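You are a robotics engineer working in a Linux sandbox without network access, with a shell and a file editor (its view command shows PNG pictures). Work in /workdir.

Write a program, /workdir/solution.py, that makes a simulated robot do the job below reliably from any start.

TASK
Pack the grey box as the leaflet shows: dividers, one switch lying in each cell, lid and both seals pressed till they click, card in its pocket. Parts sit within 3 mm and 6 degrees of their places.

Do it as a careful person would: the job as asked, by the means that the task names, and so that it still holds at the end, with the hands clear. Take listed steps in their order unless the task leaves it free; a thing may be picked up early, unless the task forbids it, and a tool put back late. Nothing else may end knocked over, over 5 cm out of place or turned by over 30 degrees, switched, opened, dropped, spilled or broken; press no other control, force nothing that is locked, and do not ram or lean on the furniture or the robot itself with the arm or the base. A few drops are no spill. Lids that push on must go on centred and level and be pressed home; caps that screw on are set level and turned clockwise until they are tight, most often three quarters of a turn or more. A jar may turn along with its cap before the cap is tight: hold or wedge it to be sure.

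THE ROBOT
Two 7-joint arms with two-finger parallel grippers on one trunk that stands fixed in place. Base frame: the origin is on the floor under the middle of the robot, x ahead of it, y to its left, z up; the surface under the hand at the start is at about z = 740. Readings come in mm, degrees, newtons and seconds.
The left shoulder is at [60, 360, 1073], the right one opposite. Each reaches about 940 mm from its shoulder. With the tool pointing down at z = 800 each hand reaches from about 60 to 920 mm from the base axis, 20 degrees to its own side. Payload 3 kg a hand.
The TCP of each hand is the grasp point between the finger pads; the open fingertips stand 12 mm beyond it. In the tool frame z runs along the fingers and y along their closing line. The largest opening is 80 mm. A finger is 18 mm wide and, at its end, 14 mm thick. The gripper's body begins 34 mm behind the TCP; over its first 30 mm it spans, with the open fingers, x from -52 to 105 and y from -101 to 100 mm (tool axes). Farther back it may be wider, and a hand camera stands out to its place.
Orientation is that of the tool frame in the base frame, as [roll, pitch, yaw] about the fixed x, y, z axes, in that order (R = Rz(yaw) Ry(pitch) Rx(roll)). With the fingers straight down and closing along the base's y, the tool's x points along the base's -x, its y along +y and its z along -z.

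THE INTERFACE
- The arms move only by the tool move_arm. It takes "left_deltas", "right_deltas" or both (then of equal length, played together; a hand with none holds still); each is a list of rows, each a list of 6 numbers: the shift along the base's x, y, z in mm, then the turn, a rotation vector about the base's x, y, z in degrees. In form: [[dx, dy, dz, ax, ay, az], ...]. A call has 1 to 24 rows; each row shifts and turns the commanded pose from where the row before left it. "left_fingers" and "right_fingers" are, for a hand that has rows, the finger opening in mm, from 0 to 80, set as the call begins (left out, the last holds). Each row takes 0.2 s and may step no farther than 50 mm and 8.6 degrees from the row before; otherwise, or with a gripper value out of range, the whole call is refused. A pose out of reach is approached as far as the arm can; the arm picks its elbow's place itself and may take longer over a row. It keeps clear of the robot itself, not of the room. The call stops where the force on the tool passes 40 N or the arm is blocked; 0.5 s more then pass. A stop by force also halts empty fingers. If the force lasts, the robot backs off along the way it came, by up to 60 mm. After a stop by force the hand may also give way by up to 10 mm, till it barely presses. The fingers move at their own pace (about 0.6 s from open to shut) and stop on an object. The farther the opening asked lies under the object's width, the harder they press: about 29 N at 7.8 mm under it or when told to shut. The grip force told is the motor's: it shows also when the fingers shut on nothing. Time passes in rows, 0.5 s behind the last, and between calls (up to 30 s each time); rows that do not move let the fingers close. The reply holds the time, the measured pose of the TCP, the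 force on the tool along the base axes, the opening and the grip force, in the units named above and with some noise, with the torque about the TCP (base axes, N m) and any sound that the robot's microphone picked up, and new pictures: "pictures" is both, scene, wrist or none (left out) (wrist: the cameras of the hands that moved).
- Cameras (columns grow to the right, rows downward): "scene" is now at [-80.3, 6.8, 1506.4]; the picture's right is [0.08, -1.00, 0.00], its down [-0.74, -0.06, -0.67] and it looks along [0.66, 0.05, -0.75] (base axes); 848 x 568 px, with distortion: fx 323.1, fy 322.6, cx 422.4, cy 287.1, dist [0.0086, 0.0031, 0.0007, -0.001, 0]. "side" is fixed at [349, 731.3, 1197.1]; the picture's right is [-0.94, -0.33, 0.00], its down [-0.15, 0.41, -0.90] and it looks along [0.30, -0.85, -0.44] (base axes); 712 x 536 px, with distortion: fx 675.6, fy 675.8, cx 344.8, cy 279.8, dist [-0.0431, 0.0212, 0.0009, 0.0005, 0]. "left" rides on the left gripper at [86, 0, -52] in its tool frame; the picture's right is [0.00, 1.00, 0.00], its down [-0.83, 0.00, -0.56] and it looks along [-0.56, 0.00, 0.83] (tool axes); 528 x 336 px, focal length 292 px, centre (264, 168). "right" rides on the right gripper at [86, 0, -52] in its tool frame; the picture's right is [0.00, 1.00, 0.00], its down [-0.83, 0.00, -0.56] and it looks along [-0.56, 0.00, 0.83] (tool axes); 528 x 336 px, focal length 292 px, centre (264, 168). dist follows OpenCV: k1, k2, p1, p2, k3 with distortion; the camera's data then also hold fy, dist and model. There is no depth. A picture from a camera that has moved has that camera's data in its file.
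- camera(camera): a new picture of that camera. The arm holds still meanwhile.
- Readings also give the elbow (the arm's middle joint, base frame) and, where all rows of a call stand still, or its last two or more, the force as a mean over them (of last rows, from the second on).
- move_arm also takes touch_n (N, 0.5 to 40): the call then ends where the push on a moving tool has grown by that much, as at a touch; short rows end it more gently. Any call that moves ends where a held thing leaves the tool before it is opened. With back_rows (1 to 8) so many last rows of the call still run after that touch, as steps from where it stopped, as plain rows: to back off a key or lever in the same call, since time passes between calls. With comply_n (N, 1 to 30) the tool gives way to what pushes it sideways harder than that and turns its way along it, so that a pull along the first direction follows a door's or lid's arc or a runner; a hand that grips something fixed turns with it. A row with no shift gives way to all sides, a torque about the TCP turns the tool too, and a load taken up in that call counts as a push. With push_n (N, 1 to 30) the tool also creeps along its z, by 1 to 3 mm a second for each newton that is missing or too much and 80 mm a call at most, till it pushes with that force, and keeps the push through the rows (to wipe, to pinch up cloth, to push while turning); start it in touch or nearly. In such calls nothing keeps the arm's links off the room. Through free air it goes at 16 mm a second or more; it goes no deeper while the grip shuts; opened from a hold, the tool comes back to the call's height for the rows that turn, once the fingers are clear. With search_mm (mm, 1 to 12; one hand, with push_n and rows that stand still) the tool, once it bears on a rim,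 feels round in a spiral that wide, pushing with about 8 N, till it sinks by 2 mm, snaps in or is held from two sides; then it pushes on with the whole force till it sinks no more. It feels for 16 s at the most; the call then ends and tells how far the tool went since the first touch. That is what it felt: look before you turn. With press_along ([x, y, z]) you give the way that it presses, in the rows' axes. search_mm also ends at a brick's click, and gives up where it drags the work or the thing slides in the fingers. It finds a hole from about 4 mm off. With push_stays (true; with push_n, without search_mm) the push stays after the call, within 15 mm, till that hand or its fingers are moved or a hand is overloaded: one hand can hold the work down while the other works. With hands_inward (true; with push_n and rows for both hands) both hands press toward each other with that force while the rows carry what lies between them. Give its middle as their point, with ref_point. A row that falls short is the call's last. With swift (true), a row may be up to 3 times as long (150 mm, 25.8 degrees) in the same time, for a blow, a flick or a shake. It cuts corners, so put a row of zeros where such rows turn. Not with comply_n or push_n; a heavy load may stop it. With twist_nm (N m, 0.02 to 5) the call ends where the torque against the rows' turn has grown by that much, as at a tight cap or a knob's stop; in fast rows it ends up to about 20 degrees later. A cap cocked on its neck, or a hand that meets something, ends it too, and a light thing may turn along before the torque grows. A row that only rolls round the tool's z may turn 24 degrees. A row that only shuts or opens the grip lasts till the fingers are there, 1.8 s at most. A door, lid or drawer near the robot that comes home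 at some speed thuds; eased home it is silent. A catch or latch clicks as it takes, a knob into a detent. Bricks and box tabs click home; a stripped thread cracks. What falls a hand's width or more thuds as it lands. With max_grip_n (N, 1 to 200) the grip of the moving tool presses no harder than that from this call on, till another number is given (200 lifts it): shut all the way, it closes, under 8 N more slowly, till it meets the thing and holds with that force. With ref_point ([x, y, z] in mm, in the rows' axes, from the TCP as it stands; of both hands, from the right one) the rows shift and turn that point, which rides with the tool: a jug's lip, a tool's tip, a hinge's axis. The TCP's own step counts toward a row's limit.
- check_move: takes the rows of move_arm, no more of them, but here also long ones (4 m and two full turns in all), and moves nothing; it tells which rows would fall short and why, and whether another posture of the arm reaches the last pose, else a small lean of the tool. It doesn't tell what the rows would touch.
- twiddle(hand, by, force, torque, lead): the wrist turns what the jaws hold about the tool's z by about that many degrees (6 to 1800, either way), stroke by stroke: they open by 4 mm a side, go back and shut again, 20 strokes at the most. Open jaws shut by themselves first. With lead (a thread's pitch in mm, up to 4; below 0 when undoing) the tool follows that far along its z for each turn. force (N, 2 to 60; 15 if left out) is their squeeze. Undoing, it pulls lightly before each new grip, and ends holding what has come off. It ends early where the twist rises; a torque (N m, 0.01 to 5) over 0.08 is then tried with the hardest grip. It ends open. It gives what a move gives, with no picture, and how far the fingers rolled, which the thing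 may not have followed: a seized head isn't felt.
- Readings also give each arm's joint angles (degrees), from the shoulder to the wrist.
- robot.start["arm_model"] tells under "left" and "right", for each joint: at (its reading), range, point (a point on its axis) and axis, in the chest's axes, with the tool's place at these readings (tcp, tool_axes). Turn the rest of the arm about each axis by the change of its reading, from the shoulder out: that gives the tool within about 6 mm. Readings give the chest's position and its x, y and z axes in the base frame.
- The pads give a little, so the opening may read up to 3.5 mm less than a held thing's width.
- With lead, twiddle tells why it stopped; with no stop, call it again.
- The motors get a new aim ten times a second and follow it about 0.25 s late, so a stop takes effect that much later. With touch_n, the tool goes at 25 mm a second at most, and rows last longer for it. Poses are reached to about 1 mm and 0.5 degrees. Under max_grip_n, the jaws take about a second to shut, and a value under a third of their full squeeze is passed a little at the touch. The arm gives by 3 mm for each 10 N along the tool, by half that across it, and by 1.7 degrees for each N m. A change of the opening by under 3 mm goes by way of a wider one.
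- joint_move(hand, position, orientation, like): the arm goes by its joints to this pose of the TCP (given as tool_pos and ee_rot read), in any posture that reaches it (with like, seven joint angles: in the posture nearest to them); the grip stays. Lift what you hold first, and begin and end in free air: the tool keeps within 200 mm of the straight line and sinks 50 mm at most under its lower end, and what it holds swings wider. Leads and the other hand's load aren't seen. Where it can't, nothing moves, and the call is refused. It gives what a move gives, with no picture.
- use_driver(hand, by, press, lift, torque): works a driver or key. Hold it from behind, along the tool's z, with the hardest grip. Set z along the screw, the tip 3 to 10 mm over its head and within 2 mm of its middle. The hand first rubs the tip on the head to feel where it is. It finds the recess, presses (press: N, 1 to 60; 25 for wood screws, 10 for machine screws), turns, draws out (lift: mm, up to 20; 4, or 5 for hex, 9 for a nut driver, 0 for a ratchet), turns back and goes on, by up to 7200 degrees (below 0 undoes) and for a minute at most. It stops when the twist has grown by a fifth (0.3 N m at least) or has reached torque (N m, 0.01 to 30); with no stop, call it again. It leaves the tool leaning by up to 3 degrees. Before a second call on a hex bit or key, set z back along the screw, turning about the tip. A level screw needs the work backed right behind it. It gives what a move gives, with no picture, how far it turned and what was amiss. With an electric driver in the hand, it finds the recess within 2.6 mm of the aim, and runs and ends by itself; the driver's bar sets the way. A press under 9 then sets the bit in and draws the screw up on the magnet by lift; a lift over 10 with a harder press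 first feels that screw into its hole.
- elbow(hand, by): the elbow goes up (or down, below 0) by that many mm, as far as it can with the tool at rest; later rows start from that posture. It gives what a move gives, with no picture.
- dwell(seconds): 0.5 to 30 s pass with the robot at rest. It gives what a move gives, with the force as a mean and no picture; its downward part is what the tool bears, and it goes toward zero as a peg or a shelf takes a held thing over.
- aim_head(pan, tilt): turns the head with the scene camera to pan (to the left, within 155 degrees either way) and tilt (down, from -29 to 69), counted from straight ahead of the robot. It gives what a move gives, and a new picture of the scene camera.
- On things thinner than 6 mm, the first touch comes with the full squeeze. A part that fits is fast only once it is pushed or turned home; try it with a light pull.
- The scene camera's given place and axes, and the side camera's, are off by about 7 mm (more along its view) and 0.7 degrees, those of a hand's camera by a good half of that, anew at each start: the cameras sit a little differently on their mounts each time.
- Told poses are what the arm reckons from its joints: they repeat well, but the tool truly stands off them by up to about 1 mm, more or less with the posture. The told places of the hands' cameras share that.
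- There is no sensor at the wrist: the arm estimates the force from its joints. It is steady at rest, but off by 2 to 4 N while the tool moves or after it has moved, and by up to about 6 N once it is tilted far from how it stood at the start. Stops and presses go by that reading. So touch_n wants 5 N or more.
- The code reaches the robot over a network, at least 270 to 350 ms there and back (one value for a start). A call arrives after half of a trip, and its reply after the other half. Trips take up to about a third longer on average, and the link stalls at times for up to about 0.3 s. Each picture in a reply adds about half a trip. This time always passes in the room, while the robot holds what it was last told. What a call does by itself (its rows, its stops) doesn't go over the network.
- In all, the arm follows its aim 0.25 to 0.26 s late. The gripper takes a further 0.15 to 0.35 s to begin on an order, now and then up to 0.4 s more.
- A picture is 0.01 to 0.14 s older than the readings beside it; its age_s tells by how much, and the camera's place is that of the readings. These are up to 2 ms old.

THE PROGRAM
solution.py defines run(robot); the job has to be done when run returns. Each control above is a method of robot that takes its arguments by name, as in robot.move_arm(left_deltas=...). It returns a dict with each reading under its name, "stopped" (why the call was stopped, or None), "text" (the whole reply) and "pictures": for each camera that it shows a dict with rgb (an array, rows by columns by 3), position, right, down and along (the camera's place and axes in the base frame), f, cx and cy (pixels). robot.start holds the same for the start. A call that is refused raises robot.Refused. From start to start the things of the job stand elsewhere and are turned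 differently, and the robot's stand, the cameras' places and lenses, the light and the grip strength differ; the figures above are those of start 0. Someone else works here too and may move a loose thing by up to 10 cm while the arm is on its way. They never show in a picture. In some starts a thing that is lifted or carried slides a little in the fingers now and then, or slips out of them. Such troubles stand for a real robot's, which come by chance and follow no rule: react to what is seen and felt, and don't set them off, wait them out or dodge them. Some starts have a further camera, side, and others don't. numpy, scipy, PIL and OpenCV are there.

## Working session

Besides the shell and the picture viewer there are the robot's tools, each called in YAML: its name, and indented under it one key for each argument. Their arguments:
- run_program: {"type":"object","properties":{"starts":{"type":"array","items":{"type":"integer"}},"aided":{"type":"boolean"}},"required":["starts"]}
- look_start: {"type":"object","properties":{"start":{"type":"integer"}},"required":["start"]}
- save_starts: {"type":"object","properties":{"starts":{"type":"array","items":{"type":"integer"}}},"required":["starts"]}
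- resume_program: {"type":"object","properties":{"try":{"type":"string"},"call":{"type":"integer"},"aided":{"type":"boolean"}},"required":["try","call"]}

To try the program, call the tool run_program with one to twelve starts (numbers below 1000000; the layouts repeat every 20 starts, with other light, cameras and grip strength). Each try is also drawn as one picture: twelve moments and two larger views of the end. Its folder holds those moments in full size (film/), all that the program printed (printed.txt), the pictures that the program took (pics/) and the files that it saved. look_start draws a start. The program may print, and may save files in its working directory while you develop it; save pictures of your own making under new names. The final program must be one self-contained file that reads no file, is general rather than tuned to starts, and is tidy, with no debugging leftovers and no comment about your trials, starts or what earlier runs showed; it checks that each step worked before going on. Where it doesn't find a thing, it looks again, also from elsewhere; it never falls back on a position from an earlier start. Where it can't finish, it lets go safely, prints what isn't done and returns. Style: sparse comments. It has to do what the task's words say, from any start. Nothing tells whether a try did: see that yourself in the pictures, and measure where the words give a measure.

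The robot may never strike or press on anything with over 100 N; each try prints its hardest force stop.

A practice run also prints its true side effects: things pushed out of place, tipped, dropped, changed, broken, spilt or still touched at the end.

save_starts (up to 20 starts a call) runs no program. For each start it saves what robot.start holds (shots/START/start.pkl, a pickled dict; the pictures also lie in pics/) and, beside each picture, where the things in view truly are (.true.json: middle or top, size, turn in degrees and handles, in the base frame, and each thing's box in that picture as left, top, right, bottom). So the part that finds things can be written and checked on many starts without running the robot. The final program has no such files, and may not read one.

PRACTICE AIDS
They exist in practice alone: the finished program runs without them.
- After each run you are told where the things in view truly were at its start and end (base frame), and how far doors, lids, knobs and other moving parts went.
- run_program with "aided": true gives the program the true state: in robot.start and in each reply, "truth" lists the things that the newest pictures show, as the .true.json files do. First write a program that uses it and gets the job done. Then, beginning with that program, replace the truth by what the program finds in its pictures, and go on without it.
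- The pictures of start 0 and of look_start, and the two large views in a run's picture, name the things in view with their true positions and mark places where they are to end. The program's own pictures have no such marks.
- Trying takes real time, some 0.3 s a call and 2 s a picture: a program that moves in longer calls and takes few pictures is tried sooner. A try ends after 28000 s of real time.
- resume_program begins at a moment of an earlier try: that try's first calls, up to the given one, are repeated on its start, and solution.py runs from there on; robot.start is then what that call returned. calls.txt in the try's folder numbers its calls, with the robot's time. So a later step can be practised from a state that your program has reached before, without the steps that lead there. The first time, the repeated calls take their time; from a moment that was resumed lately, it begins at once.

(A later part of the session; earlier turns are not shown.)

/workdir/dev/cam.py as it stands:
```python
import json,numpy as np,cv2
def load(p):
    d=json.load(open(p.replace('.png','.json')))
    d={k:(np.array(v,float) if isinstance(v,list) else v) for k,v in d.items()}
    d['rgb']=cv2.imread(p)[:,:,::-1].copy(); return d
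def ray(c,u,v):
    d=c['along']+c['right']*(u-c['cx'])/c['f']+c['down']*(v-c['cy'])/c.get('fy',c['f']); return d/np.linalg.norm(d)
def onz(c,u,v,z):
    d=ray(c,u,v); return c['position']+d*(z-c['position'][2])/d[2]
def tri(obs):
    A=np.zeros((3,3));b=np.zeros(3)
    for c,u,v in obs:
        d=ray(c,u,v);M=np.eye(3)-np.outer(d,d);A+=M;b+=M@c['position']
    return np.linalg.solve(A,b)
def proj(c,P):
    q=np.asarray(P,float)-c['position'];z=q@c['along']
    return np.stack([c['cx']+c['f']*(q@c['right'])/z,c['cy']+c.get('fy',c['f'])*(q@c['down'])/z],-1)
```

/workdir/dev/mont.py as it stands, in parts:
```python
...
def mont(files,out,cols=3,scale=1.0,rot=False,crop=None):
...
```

View /workdir/pics/a.png

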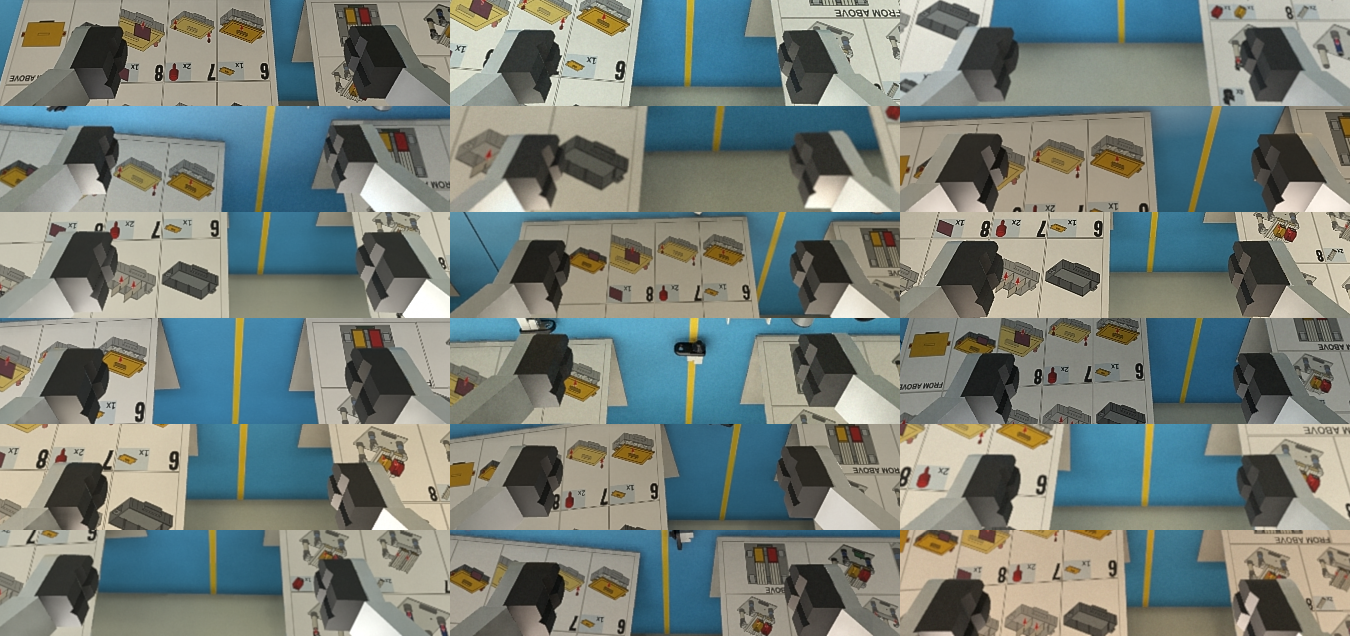

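View /workdir/pics/b.png

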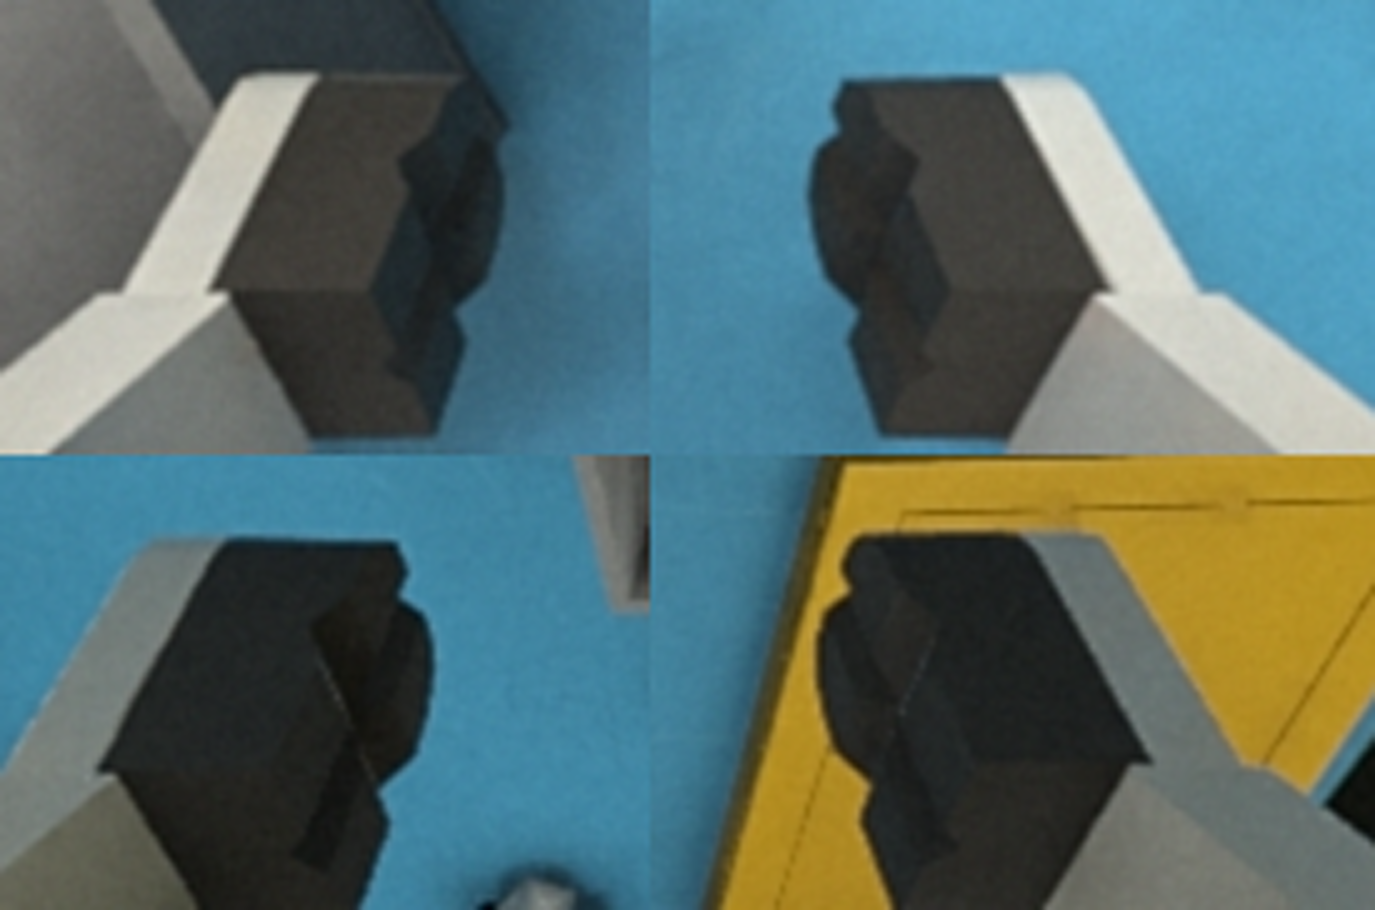

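```bash
cd /workdir; cat > dev/zoom.py <<'EOF'
import cv2,numpy as np
def z(f,x0,y0,x1,y1,k=4,gam=0.7,step=10):
    im=cv2.imread(f) if isinstance(f,str) else f
    im=(255*(im[y0:y1,x0:x1]/255.)**gam).astype(np.uint8)
    im=cv2.resize(im,None,fx=k,fy=k,interpolation=cv2.INTER_CUBIC)
    for x in range(-(-x0//step)*step,x1,step):
        X=int((x-x0+.5)*k);cv2.line(im,(X,0),(X,6),(0,255,0),1)
        if x%(2*step)==0: cv2.putText(im,str(x),(X-12,18),0,0.4,(0,255,0),1)
    for y in range(-(-y0//step)*step,y1,step):
        Y=int((y-y0+.5)*k);cv2.line(im,(0,Y),(6,Y),(0,255,0),1)
        if y%(2*step)==0: cv2.putText(im,str(y),(8,Y+4),0,0.4,(0,255,0),1)
    return im
EOF
cd dev; python3 -c "
from zoom import *;from mont import mont
P='../runs/004_start14/pics/'
mont([z(P+'019_right.png',160,110,290,200),z(P+'034_right.png',105,5,235,95),z(P+'028_right.png',165,130,295,220),z(P+'047_right.png',200,85,330,175),z(P+'052_right.png',220,245,350,335),z(P+'059_right.png',360,175,490,265),z(P+'024_right.png',200,145,330,235),z(P+'072_left.png',200,245,330,335),z(P+'096_left.png',205,110,335,200)],'../pics/a.png',3)
"
```

```text
(no output)
```

View /workdir/pics/a.png

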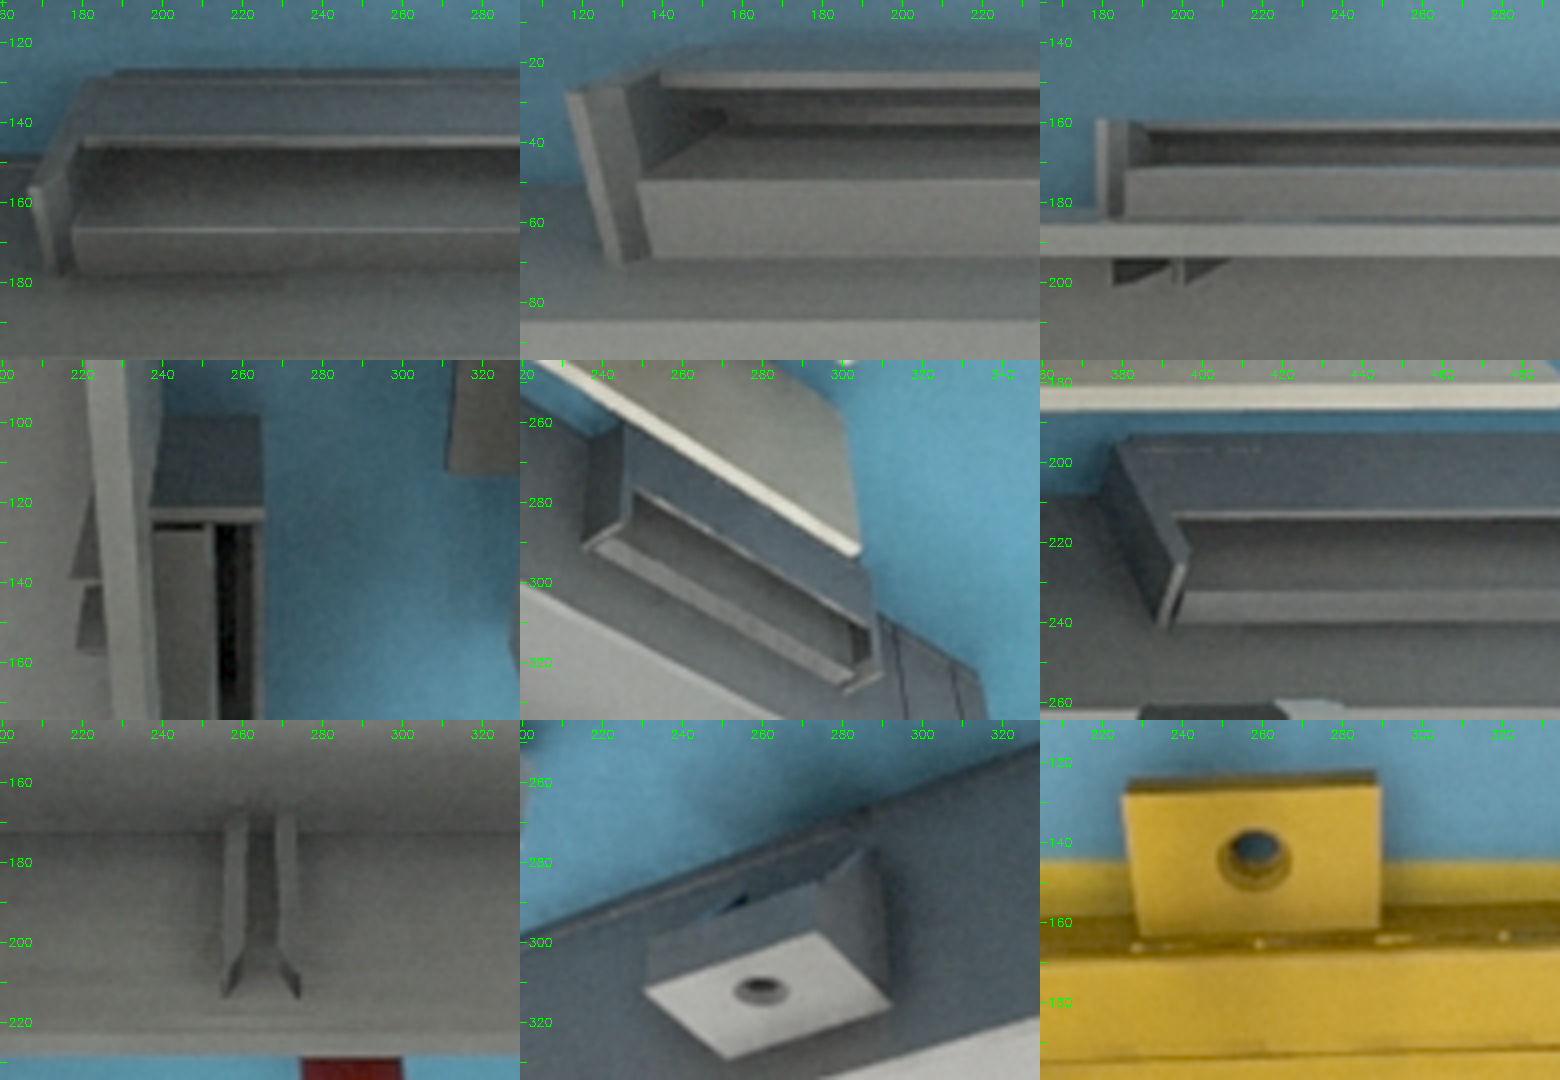

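```bash
cd /workdir; mkdir -p src; cat > src/a_geometry.py <<'EOF'
"""Packs the switch box: dividers, six switches, lid, two seals and the kanban card.

Lengths are in mm, angles in degrees. A pose is a 4 x 4 matrix in the base frame.
"""
import itertools

import cv2
import numpy as np
from scipy.optimize import least_squares
from scipy.spatial import ConvexHull
from scipy.spatial.transform import Rotation


# ---------------------------------------------------------------- poses

def shift(x=0.0, y=0.0, z=0.0):
    pose = np.eye(4)
    pose[:3, 3] = x, y, z
    return pose


def turn(x=0.0, y=0.0, z=0.0):
    pose = np.eye(4)
    pose[:3, :3] = cv2.Rodrigues(np.radians([x, y, z]))[0]
    return pose


def nudge(six):
    return shift(*six[:3]) @ turn(*six[3:])


def six_of(pose):
    return np.r_[pose[:3, 3], Rotation.from_matrix(pose[:3, :3]).as_rotvec(degrees=True)]


def inv(pose):
    return np.linalg.inv(pose)


def apply(pose, points):
    return np.asarray(points, float) @ pose[:3, :3].T + pose[:3, 3]


def yaw_of(pose):
    return np.degrees(np.arctan2(pose[1, 0], pose[0, 0]))


def tilt_of(pose):
    return np.degrees(np.arccos(np.clip(pose[2, 2], -1, 1)))


def wrap(angle, period=360):
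    return (angle + period / 2) % period - period / 2


def norm(vectors):
    return np.linalg.norm(vectors, axis=-1)


def step_between(a, b):
    """The shift and the turn, both in base axes, that take pose a to pose b."""
    return np.r_[b[:3, 3] - a[:3, 3], Rotation.from_matrix(b[:3, :3] @ a[:3, :3].T).as_rotvec(degrees=True)]


def stepped(pose, step):
    moved = turn(*step[3:]) @ pose
    moved[:3, 3] = pose[:3, 3] + step[:3]
    return moved


# ---------------------------------------------------------------- shapes

class Solid:
    """A convex body of one colour, with sample points along its edges."""

    def __init__(self, corners, paint, spacing=2.5):
        self.corners, self.paint = np.array(corners, float), paint
        hull = ConvexHull(self.corners)
        self.planes = np.unique(hull.equations.round(5) + 0.0, axis=0)
        samples = []
        for face, others in enumerate(hull.neighbors):
            for k, other in enumerate(others):
                first, second = hull.equations[[face, other], :3]
                if other < face or first @ second > 0.9999:
                    continue
                a, b = self.corners[np.delete(hull.simplices[face], k)]
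                count = max(1, int(norm(b - a) / spacing))
                samples += [[a + (b - a) * (i + 0.5) / count, (b - a) / norm(b - a), first, second]
                            for i in range(count)]
        self.samples = np.array(samples)


def block(xs, ys, zs, paint, spacing=2.5):
    return Solid(list(itertools.product(xs, ys, zs)), paint, spacing)


def ring(centre, radius, axis, count=20):
    angles = (np.arange(count) + 0.5) * 2 * np.pi / count
    circle = np.c_[np.cos(angles), np.sin(angles)] * radius
    return np.insert(circle, axis, 0, axis=1) + centre


class Shape:
    """A union of solids. Lines are further closed outlines drawn on it, each with the normal of its face."""

    def __init__(self, solids, lines=()):
        self.solids = solids
        self.corners = np.vstack([s.corners for s in solids])
        self.planes = np.vstack([s.planes for s in solids])
        self.starts = np.cumsum([0] + [len(s.planes) for s in solids[:-1]])
        samples = np.vstack([s.samples for s in solids])
        paints = np.concatenate([[s.paint] * len(s.samples) for s in solids])
        point, _, first, second = samples.transpose(1, 0, 2)
        seam = np.zeros(len(point), bool)
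        for a, b in ((first, second), (second, first)):
            onward = b - a * np.sum(a * b, 1, keepdims=True)
            seam |= self.clearance(point + 0.3 * onward / norm(onward)[:, None] - 0.02 * a) < 0
        samples, paints = list(samples[~seam]), list(paints[~seam])
        for outline, normal in lines:
            for a, b in zip(outline, np.roll(outline, 1, 0)):
                samples.append([(a + b) / 2, (b - a) / norm(b - a), normal, normal])
                paints.append('line')
        self.point, self.tangent, self.first, self.second = np.array(samples, float).transpose(1, 0, 2)
        self.paint = np.array(paints)
        self.crease = (np.sum(self.first * self.second, 1) < 0.8) & (self.paint != 'black') | (self.paint == 'line')

    def clearance(self, points):
        """About how far each point is outside the shape; below zero inside."""
        heights = points @ self.planes[:, :3].T + self.planes[:, 3]
        return np.maximum.reduceat(heights, self.starts, axis=1).min(1)

    def hides(self, points, eye, margin=-0.05):
        """Whether the shape, grown by margin, lies between each point and the eye."""
        near = points @ self.planes[:, :3].T + self.planes[:, 3] - margin
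        slope = eye @ self.planes[:, :3].T + self.planes[:, 3] - margin - near
        slope[np.abs(slope) < 1e-9] = 1e-9
        cross = -near / slope
        enter = np.maximum.reduceat(np.where(slope < 0, cross, 0), self.starts, axis=1)
        leave = np.minimum.reduceat(np.where(slope > 0, cross, 1), self.starts, axis=1)
        return (np.maximum(enter, 0) < np.minimum(leave, 1)).any(1)

    def edges_from(self, eye):
        """Indices of the edge samples that show from the eye."""
        sight = eye - self.point
        first, second = np.sum(sight * self.first, 1) > 0, np.sum(sight * self.second, 1) > 0
        index = np.flatnonzero((first != second) | (first & second & self.crease))
        return index[~self.hides(self.point[index], eye)]
EOF
cat > dev/geo.py <<'EOF'
import sys; sys.path.insert(0,'/workdir/dev')
exec(open('/workdir/src/a_geometry.py').read())
from cam import load
np.set_printoptions(precision=2,suppress=True,linewidth=200)
class V:
    def __init__(s,p):
        c=load(p) if isinstance(p,str) else p; s.name=p if isinstance(p,str) else ''
        s.told=np.eye(4); U,_,Vt=np.linalg.svd(np.array([c['right'],c['down'],c['along']]).T); s.told[:3,:3]=U@Vt; s.told[:3,3]=c['position']
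        s.f=c['f'];s.c=np.array([c['cx']-.5,c['cy']-.5]);s.rgb=c['rgb'];s.cam=s.told.copy();s.k=0
        s.im=cv2.GaussianBlur(cv2.cvtColor(s.rgb.astype(np.float32),cv2.COLOR_RGB2YCrCb),(0,0),0.6)
    def proj(s,P):
        q=(P-s.cam[:3,3])@s.cam[:3,:3]; x=q[...,:2]/q[...,2:]; return x*(1+s.k*np.sum(x*x,-1,keepdims=True))*s.f+s.c
    def samp(s,uv):
        return cv2.remap(s.im,uv[...,0].astype(np.float32),uv[...,1].astype(np.float32),cv2.INTER_CUBIC,borderMode=cv2.BORDER_REPLICATE)
    def match(s,P,T,L,fingers=True):
        uv=s.proj(P);t=s.proj(P+T*0.1)-uv;t/=norm(t)[:,None];n=t[:,::-1]*[1,-1]
        ok=(uv>3).all(1)&(uv<[524,332]).all(1)&(((P-s.cam[:3,3])@s.cam[:3,2])>20)
        if fingers: ok&=~((uv[:,1]>252)&((uv[:,0]<170)|(uv[:,0]>370)))
        d=np.arange(-L-1,L+1.01,0.5)
        pr=sum(s.samp(uv[:,None]+n[:,None]*d[None,:,None]+t[:,None]*k) for k in (-1,0,1))/3
        g=norm(pr[:,2:]-pr[:,:-2]);d=d[1:-1]
        pk=(g[:,1:-1]>=g[:,2:])&(g[:,1:-1]>g[:,:-2])
        sc=pk*np.minimum(g[:,1:-1],12)*np.exp(-0.5*(d[1:-1]/(L*0.6))**2)
        i=sc.argmax(1)+1;r=np.arange(len(i));a,b,c=g[r,i-1],g[r,i],g[r,i+1]
        off=d[i]+0.5*np.clip(0.5*(a-c)/np.minimum(a-2*b+c,-1e-6),-1,1)
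        w=np.clip((b-2)/6,0,1)*ok*(sc.max(1)>0)
        return uv+n*off[:,None],n,w
def weights(make,par):
    """samples as affine combos of corners -> parametric"""
    sh=make(par); C=allc(sh,make,par); W=np.zeros((len(sh.point),len(C)))
    for i,(p,t) in enumerate(zip(sh.point,sh.tangent)):
        al=(C-p)@t; off=norm(C-p-al[:,None]*t); on=off<1e-4
        best=None
        for g in sh.groups:
            idx=np.arange(*g); idx=idx[on[idx]]
            if len(idx)>=2 and al[idx].min()<0<al[idx].max():
                best=idx[al[idx].argmin()],idx[al[idx].argmax()];break
        a,b=best; W[i,a]=al[b]/(al[b]-al[a]);W[i,b]=1-W[i,a]
    return sh,W
class Light:
    def __init__(s,corners,paint,spacing=0): s.corners=np.array(corners,float)
def raw(build,par):
    global Solid
    S=Solid; globals()['Solid']=Light; build.__globals__['Solid']=Light
    try: sol,lines=build(par)
    finally: globals()['Solid']=S; build.__globals__['Solid']=S
    return [x.corners for x in sol]+[l[0] for l in lines]
def allc(sh,make,par):
    L=raw(make.build,par); e=np.cumsum([0]+[len(x) for x in L]); sh.groups=list(zip(e[:-1],e[1:])); return np.vstack(L)
def maker(build):
    f=lambda par: Shape(*build(par)); f.build=build; return f
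def bundle(items,par,free,setviews,Ls=(10,6,4,3,2,2),prior=None,fingers=True,verbose=True):
    """items: (make, posefn(par), views)"""
    par=dict(par); p00=dict(par)
    for L in Ls:
        setviews(par); M=[]
        for make,posef,views in items:
            sh,W=weights(make,par); 
            for v in views:
                T=posef(par,v); idx=sh.edges_from(apply(inv(T),v.cam[:3,3]))
                if len(idx)==0: continue
                q,n,w=v.match(apply(T,sh.point[idx]),sh.tangent[idx]@T[:3,:3].T,L,fingers and not getattr(make,'isfinger',0)); k=w>0
                M.append((make,posef,v,W[idx][k],q[k],n[k],w[k]))
        def res(x,split=False):
            p=dict(par);p.update(zip(free,x));setviews(p);C={m:np.vstack(raw(m.build,p)) for m in set(i[0] for i in items)}
            r=[w*np.sum((v.proj(apply(pf(p,v),W@C[m]))-q)*n,1) for m,pf,v,W,q,n,w in M]
            if split: return r
            return np.concatenate(r+[[0.3*(p[k]-p00[k])/(prior or {}).get(k,10) for k in free]])
        o=least_squares(res,[par[k] for k in free],loss='cauchy',f_scale=max(0.3,L/5),diff_step=None,max_nfev=15)
        par.update(zip(free,o.x)); r=res(o.x,True)
    setviews(par)
    if verbose:
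        print('rms',np.array([np.median(np.abs(x))*1.48 if len(x) else 0 for x in r])); print({k:round(float(par[k]),3) for k in free})
    return par
def draw(v,objs,k=2,crop=None):
    im=cv2.resize(v.rgb[:,:,::-1],None,fx=k,fy=k,interpolation=cv2.INTER_CUBIC)
    im=(255*(im/255.)**0.75).astype(np.uint8)
    for sh,T in objs:
        idx=sh.edges_from(apply(inv(T),v.cam[:3,3]));P=apply(T,sh.point[idx]);P=P[(P-v.cam[:3,3])@v.cam[:3,2]>10]
        for u in (v.proj(P)+.5)*k-.5:
            if abs(u).max()<5000: cv2.circle(im,(int(round(u[0]*4)),int(round(u[1]*4))),4,(0,255,0),-1,cv2.LINE_AA,2)
    if crop: im=im[crop[1]*k:crop[3]*k,crop[0]*k:crop[2]*k]
    return im
EOF
cat > dev/fitbox.py <<'EOF'
from geo import *; from mont import mont
P='/workdir/runs/004_start14/pics/'
R=[V(P+f'{i:03d}_right.png') for i in (17,19,21,24,26,28,31,34,37,43,45,47,52,59)]
def boxb(p):
    a,b,w,h=p['a'],p['b'],p['w'],p['h'];S=[];Ln=[]
    for s in(1,-1):
        S+=[block((-a,a),(s*(b-w),s*b),(0,h),'grey'),block((s*(a-w),s*a),(-b+w,b-w),(0,h),'grey')]
        S+=[block((s*a,s*p['lx']),(-p['ly'],p['ly']),(p['lz0'],p['lz']),'grey')]
        Ln+=[(ring((s*p['hx'],0,p['lz']),p['hr'],2,16),(0,0,1))]
    S+=[block((-a+w,a-w),(-b+w,b-w),(0,p['fl']),'grey')]
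    return S,Ln
mk=maker(boxb)
par=dict(a=98,b=58,w=3,h=40,lx=118,ly=13,lz=32,lz0=24,hx=110,hr=4,fl=3,x=506,y=6,z=740,yaw=-90,f=292.5,k=0,**{f'm{i}':0 for i in range(6)})
def sv(p):
    for v in R: v.cam=v.told@nudge(np.array([p[f'm{i}'] for i in range(6)])); v.f=p['f'];v.k=p['k']
pf=lambda p,v:shift(p['x'],p['y'],p['z'])@turn(z=p['yaw'])
M=[f'm{i}' for i in range(6)]
if __name__=='__main__':
    par=bundle([(mk,pf,R)],par,M+['x','y','yaw'],sv,Ls=(16,12,8,6,4,3))
    par=bundle([(mk,pf,R)],par,M+['x','y','yaw','z','a','b','w','lx','ly','lz','hx','hr','lz0'],sv,Ls=(4,3,2,2))
    p2=bundle([(mk,pf,R)],par,M+['x','y','yaw','z','a','b','w','lx','ly','lz','hx','hr','f','k','h'],sv,Ls=(2,2))
    sv(par)
    mont([draw(v,[(mk(par),pf(par,v))],1) for v in R[:12]],'/workdir/pics/a.png',3)
EOF
cd dev; time python3 fitbox.py
```

```text
rms [0.36 0.4  0.52 0.16 0.51 0.42 1.08 0.6  0.44 0.63 0.57 0.42 0.63 1.39]
{'m0': 0.702, 'm1': 0.214, 'm2': 3.286, 'm3': 0.083, 'm4': 0.124, 'm5': 0.175, 'x': 505.99, 'y': 7.411, 'yaw': -90.003}
rms [0.31 0.3  0.27 0.11 0.32 0.48 0.76 0.57 0.68 0.57 0.36 0.43 0.61 1.32]
{'m0': 0.64, 'm1': 0.517, 'm2': 2.921, 'm3': 0.113, 'm4': 0.133, 'm5': 0.189, 'x': 506.091, 'y': 7.385, 'yaw': -90.029, 'z': 740.315, 'a': 98.145, 'b': 58.081, 'w': 3.15, 'lx': 118.228, 'ly': 13.139, 'lz': 33.055, 'hx': 110.146, 'hr': 3.76, 'lz0': 25.822}
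rms [0.24 0.2  0.26 0.13 0.44 0.33 0.72 0.37 0.74 0.45 0.45 0.47 0.41 1.12]
{'m0': 0.739, 'm1': 0.351, 'm2': 2.558, 'm3': 0.047, 'm4': 0.079, 'm5': 0.21, 'x': 506.11, 'y': 7.299, 'yaw': -90.06, 'z': 740.967, 'a': 98.093, 'b': 58.082, 'w': 3.164, 'lx': 118.164, 'ly': 13.137, 'lz': 32.336, 'hx': 110.043, 'hr': 3.747, 'f': 294.086, 'k': -0.003, 'h': 39.23}
real	0m3.755s
user	0m5.668s
sys	0m0.220s
```

View /workdir/pics/a.png

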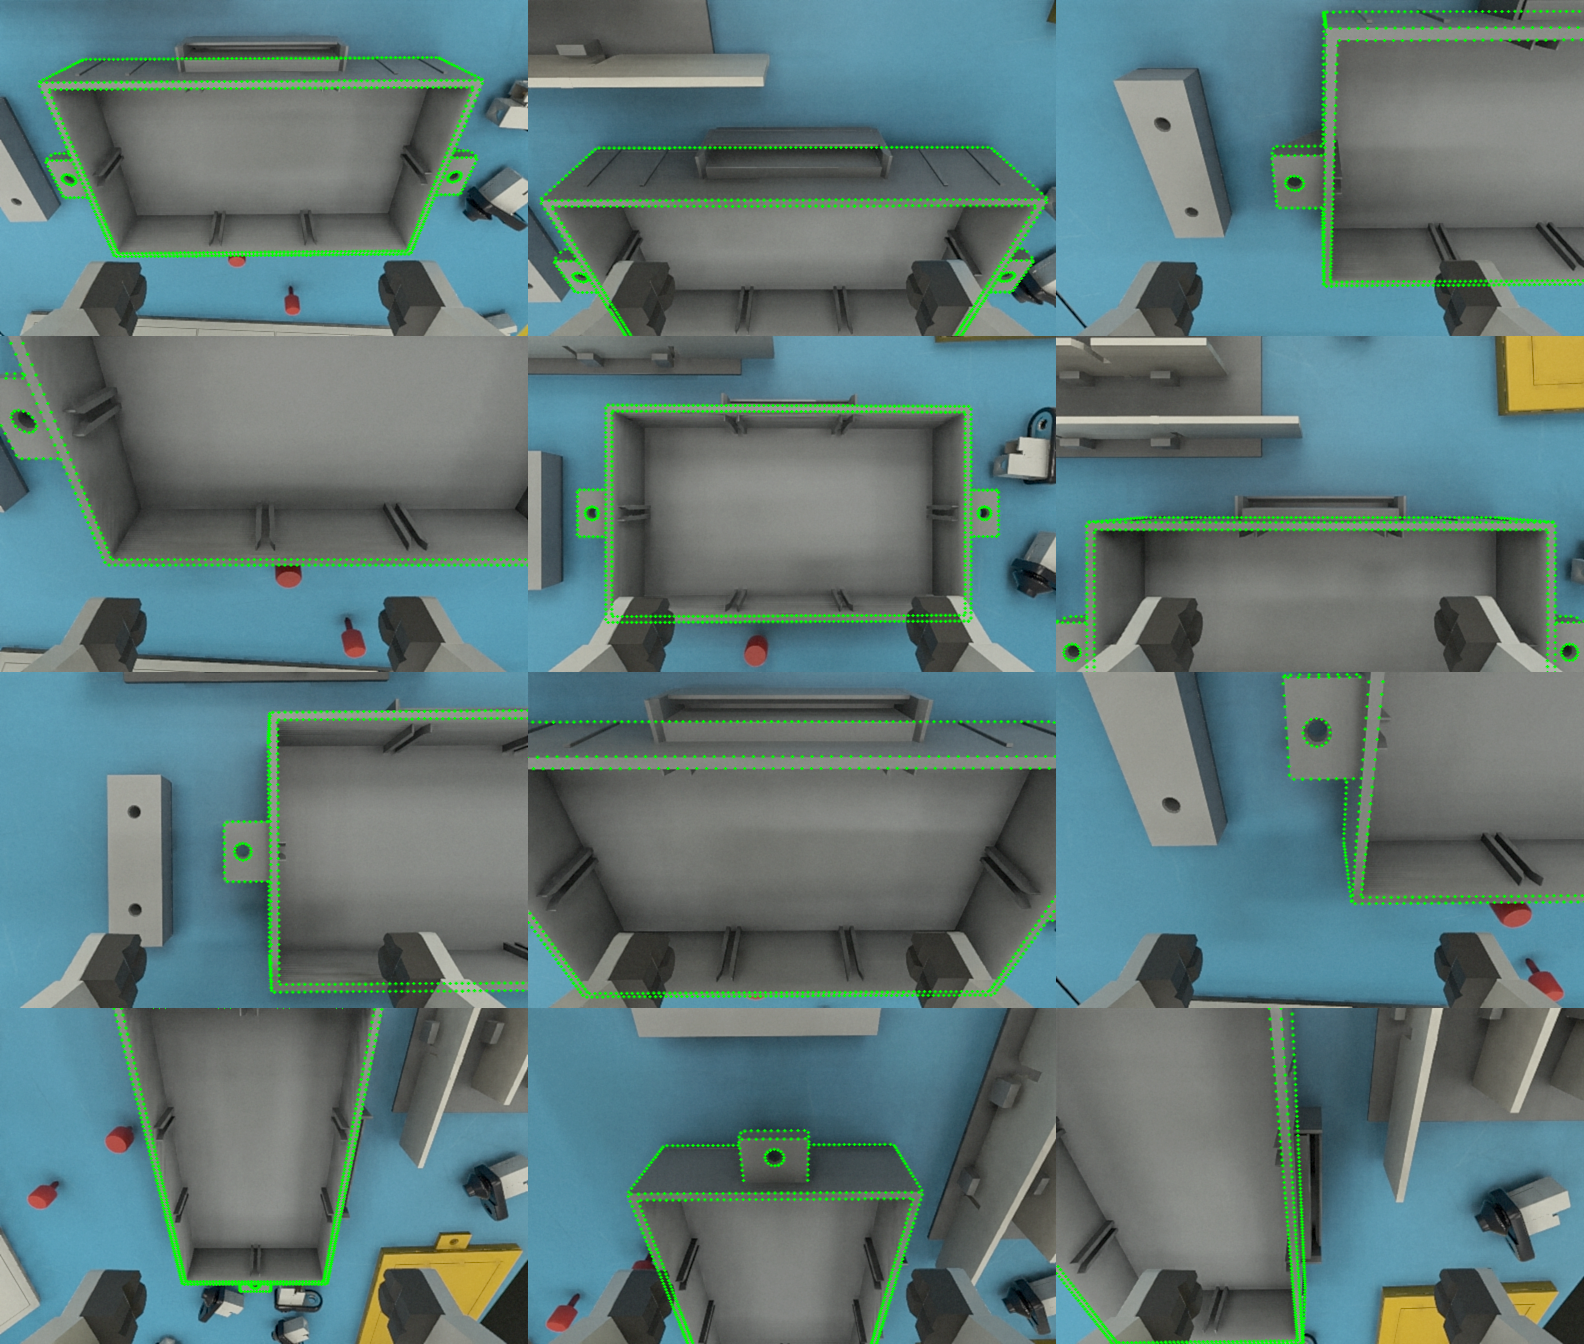

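```bash
cd /workdir/dev; cat > m2.py <<'EOF'
from fitbox import *
from zoom import z
par.update({'m0': 0.64, 'm1': 0.517, 'm2': 2.921, 'm3': 0.113, 'm4': 0.133, 'm5': 0.189, 'x': 506.091, 'y': 7.385, 'yaw': -90.029, 'z': 740.315,'lz':33,'hr':3.75,'lz0':26})
B=pf(par,0);VV={}
for v in R:
    def s1(p): v.cam=v.told@nudge(np.array([p[f'm{i}'] for i in range(6)]))
    p=bundle([(mk,pf,[v])],par,M,s1,Ls=(3,2),prior=dict(m0=.3,m1=.3,m2=.3,m3=.05,m4=.05,m5=.05),verbose=False)
    VV[int(v.name[-13:-10])]=v
def tri(obs,T):
    A=np.zeros((3,3));b=np.zeros(3)
    for i,u,w in obs:
        v=VV[i];C=inv(T)@v.cam;d=C[:3,:3]@np.r_[(np.array([u,w])-v.c)/v.f,1];d/=norm(d);Mx=np.eye(3)-np.outer(d,d);A+=Mx;b+=Mx@C[:3,3]
    return np.linalg.solve(A,b)
def line(obs,T):
    A=[];b=[]
    for i,u,w in obs:
        v=VV[i];C=inv(T)@v.cam;d=C[:3,:3]@np.r_[(np.array([u,w])-v.c)/v.f,1];n=np.array([d[2],-d[1]]);n/=norm(n);A.append(n);b.append(n@C[1:3,3])
    return np.linalg.lstsq(np.array(A),np.array(b),rcond=None)[0]
def onp(i,u,w,ax,val,T):
    v=VV[i];C=inv(T)@v.cam;d=C[:3,:3]@np.r_[(np.array([u,w])-v.c)/v.f,1];return C[:3,3]+d*(val-C[ax,3])/d[ax]
print('front outer',line([(19,240,143.5),(34,200,22.5),(28,240,159),(59,440,212)],B))
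print('front inner',line([(19,240,146),(34,200,26),(28,240,161.5),(59,440,214)],B))
print('back front top',line([(19,240,166.5),(34,200,49.5),(28,240,171),(59,440,232)],B))
print('back top',line([(19,240,177),(34,200,68.5),(28,240,183.5),(59,440,240)],B))
print('cheek outer',tri([(19,167,155.5),(34,116,27.5),(28,178.5,159),(47,265,121)],B))
print('cheek inner',tri([(19,169.5,155.5),(34,120.5,27),(28,181.5,159),(47,265,124.5)],B))
print('cheek chamfer',tri([(34,130.5,26.5),(28,187,159.3),(19,176,152)],B), onp(34,135,49.5,1,-65,B),onp(34,155,35.5,1,-65,B))
print('front bottom',line([(19,240,126.5),(59,440,192.5)],B))
for u,w in ((255,213.5),(274.5,214),(260.5,201),(268.5,201),(260.7,172.5),(240,172.5),(255.5,190),(273.5,190)): print('guide',onp(24,u,w,1,55,B),onp(24,u,w,1,51,B))
print(onp(24,260.7,167.5,2,3,B))
mont([z(P+'079_left.png',200,110,330,230),z(P+'081_left.png',175,0,360,100),z(P+'067_left.png',205,105,335,225),z(P+'070_left.png',200,110,330,230),z(P+'072_left.png',200,110,330,230),z(P+'087_left.png',230,135,300,205,7),z(P+'098_left.png',320,105,450,215),z(P+'059_right.png',225,70,305,130,7),z(P+'059_right.png',170,120,250,180,7)],'../pics/a.png',3,0.8)
EOF
python3 m2.py
```

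```text
front outer [-69.69  16.81]
front inner [-68.6  17.1]
back front top [-63.89  25.82]
back top [-58.32  25.92]
cheek outer [ 40.55 -69.04  23.9 ]
cheek inner [ 39.21 -69.12  24.1 ]
cheek chamfer [ 36.44 -69.48  23.61] [ 33.   -65.    32.27] [ 33.64 -65.    12.55]
front bottom [-68.69  -1.41]
guide [36.28 55.   34.27] [36.12 51.   38.51]
guide [28.01 55.   34.58] [28.23 51.   38.8 ]
guide [34.   55.   26.22] [33.95 51.   30.83]
guide [30.42 55.   26.22] [30.54 51.   30.83]
guide [34.06 55.    4.2 ] [34.01 51.    9.83]
guide [44.61 55.    4.2 ] [44.07 51.    9.83]
guide [36.41 55.   18.39] [36.24 51.   23.36]
guide [27.95 55.   18.39] [28.18 51.   23.36]
[34.06 52.73  3.  ]
```

View /workdir/pics/a.png

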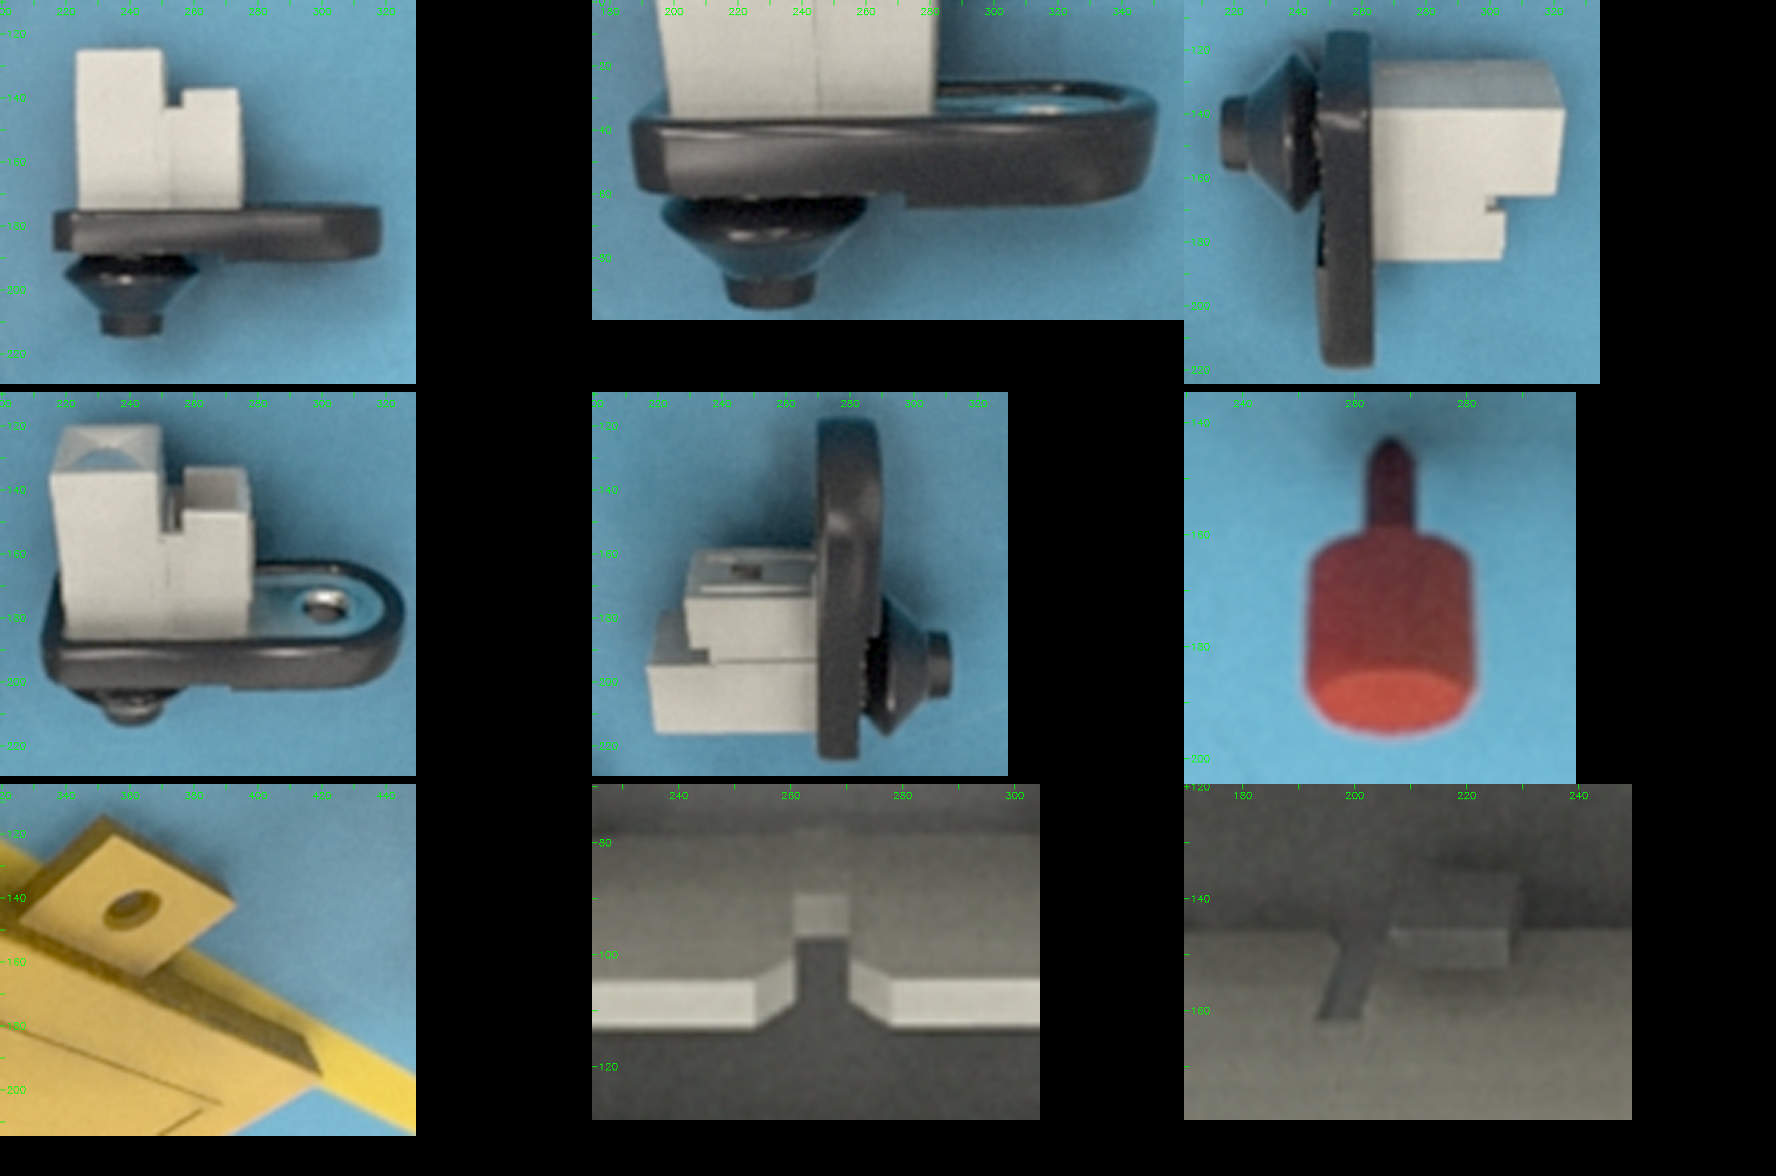

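```bash
cd /workdir/dev; cat > m3.py <<'EOF'
from fitbox import *
import fitbox
Lv={i:V(P+f'{i:03d}_left.png') for i in (67,70,72,75,79,81,85,87,91,93,96,98)}
def swb(p):
    zc=p['zc']
    def plate(x0,r0,x1,r1,y0,y1): return Solid(np.vstack([ring((x,y,zc),r,1) for x,r in((x0,r0),(x1,r1)) for y in(y0,y1)]),'black')
    S=[plate(p['px0'],p['pr0'],p['px1'],p['pr1'],p['py0'],p['py1']),
       Solid(np.vstack([ring((p['bx'],p['py0'],zc),p['br0'],1),ring((p['bx'],p['by1'],zc),p['br1'],1),ring((p['bx'],p['by2'],zc),p['br2'],1)]),'black'),
       Solid(np.vstack([ring((p['bx'],p['by2'],zc),p['br3'],1),ring((p['bx'],p['by3'],zc),p['br3'],1)]),'black'),
       block((p['wx0'],p['wx1']),(p['py1'],p['wy1']),(zc-p['wh1'],zc+p['wh1']),'white'),
       block((p['wx1'],p['wx2']),(p['py1'],p['wy2']),(zc-p['wh2'],zc+p['wh2']),'white'),
       block((p['wx2'],p['wx3']),(p['py1'],p['wy3']),(zc-p['wh2'],zc+p['wh2']),'white')]
    return S,[]
def sealb(p):
    return [Solid(np.vstack([ring((0,0,z),r,2) for z,r in((p['sz0'],p['sr']),(p['sz1']-1,p['sr']),(p['sz1'],p['sr']-1))]),'black'),
            Solid(np.vstack([ring((0,0,z),r,2) for z,r in((0,p['st']),(3,p['sp']),(p['sz0'],p['sp']))]),'black')],[]
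def lidb(p):
    S=[block((-p['La'],p['La']),(-p['Lb'],p['Lb']),(0,p['Lh']),'y'),block((-p['Hx'],p['Hx']),(-p['Hy'],p['Hy']),(p['Lh'],p['Hz']),'y')];Ln=[]
    for s in(1,-1):
        S+=[block((s*p['La'],s*p['Tx']),(-p['Ty'],p['Ty']),(0,p['Tz']),'y')];Ln+=[(ring((s*p['Thx'],0,p['Tz']),p['Tr'],2,16),(0,0,1))]
    return S,Ln
def fingb(p):
    S=[]
    for s in(1,-1):
        S+=[block((-p['fw'],p['fw']),(s*(40+p['f1']),s*(40+p['f2'])),(p['fz0'],p['fz1']),'w',1.0)]
    return S,[]
par.update({'lz':33,'hr':3.75,'lz0':26})
sw=dict(zc=11,px0=-13.5,pr0=11,px1=14.5,pr1=10,py0=-10,py1=-3,bx=-12.5,br0=8.5,by1=-12,br1=10,by2=-18,br2=5,by3=-21.5,br3=4.5,wx0=-20.5,wx1=-8,wx2=-5,wx3=3.5,wy1=21.5,wy2=13,wy3=15.5,wh1=8,wh2=7)
seal=dict(sz0=12,sz1=25,sr=7,st=1,sp=2.3)
lid=dict(La=101,Lb=61,Lh=10,Hx=30,Hy=4,Hz=26,Tx=118,Ty=13,Tz=3,Thx=110,Tr=3.75)
par.update(sw);par.update(seal);par.update(lid);par.update(Sx=547,Sy=179,Syaw=59,Ex=658,Ey=32,Lx=326,Ly=203,Lyaw=92,S2x=463,S2y=164,S2yaw=175)
def sv(p):
    for v in Lv.values(): v.cam=v.told@nudge(np.array([p[f'm{i}'] for i in range(6)]))
g=lambda *a:[Lv[i] for i in a]
items=[(mk,pf,g(70,72,75,79,81,85)),(maker(swb),lambda p,v:shift(p['Sx'],p['Sy'],p['z'])@turn(z=p['Syaw']),g(67,70,72,75,79,81)),
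 (maker(sealb),lambda p,v:shift(p['Ex'],p['Ey'],p['z']),g(85,87)),(maker(lidb),lambda p,v:shift(p['Lx'],p['Ly'],p['z'])@turn(z=p['Lyaw']),g(91,93,96,98))]
poses=['x','y','yaw','Sx','Sy','Syaw','Ex','Ey','Lx','Ly','Lyaw']
par=bundle(items,par,M+poses,sv,Ls=(14,10,8,6,4,3),prior=dict(m0=3,m1=3,m2=3,m3=.3,m4=.3,m5=.3))
par=bundle(items,par,M+poses+['z']+list(sw)+list(seal)+list(lid),sv,Ls=(4,3,3,2,2),prior={k:1 for k in list(sw)+list(seal)+list(lid)})
o=[(m(par),f(par,0)) for m,f,_ in items]
mont([draw(Lv[i],o,3,(190,100,340,235)) for i in (67,70,72,75,79,87)],'/workdir/pics/a.png',3)
EOF
python3 m3.py
```

```text
rms [0.68 0.49 0.28 0.53 0.63 0.53 1.98 0.86 1.44 2.15 1.19 1.64 0.81 0.47 0.49 0.95 0.7  0.73]
{'m0': -1.576, 'm1': -2.23, 'm2': -4.665, 'm3': -0.449, 'm4': -0.111, 'm5': 0.197, 'x': 504.592, 'y': 5.628, 'yaw': -90.383, 'Sx': 546.597, 'Sy': 179.619, 'Syaw': 59.342, 'Ex': 658.056, 'Ey': 31.792, 'Lx': 325.966, 'Ly': 203.548, 'Lyaw': 92.405}
rms [0.38 0.48 0.32 0.5  0.31 0.25 0.62 0.26 0.31 0.24 0.57 0.39 0.23 0.19 0.16 0.18 0.33 0.31]
{'m0': -1.229, 'm1': -2.516, 'm2': -3.483, 'm3': -0.46, 'm4': -0.215, 'm5': 0.2, 'x': 505.181, 'y': 6.457, 'yaw': -90.212, 'Sx': 546.573, 'Sy': 179.517, 'Syaw': 59.751, 'Ex': 658.115, 'Ey': 32.237, 'Lx': 326.114, 'Ly': 203.517, 'Lyaw': 92.363, 'z': 739.842, 'zc': 11.164, 'px0': -14.03, 'pr0': 10.838, 'px1': 14.538, 'pr1': 10.374, 'py0': -9.772, 'py1': -2.39, 'bx': -13.411, 'br0': 8.629, 'by1': -12.302, 'br1': 10.296, 'by2': -17.715, 'br2': 4.734, 'by3': -21.184, 'br3': 4.782, 'wx0': -20.128, 'wx1': -7.516, 'wx2': -4.561, 'wx3': 3.37, 'wy1': 21.096, 'wy2': 12.59, 'wy3': 15.221, 'wh1': 6.468, 'wh2': 5.913, 'sz0': 13.016, 'sz1': 24.985, 'sr': 6.736, 'st': 0.651, 'sp': 2.296, 'La': 100.801, 'Lb': 60.906, 'Lh': 9.129, 'Hx': 29.426, 'Hy':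 4.745, 'Hz': 24.919, 'Tx': 118.004, 'Ty': 13.138, 'Tz': 4.575, 'Thx': 109.963, 'Tr': 3.833}
```

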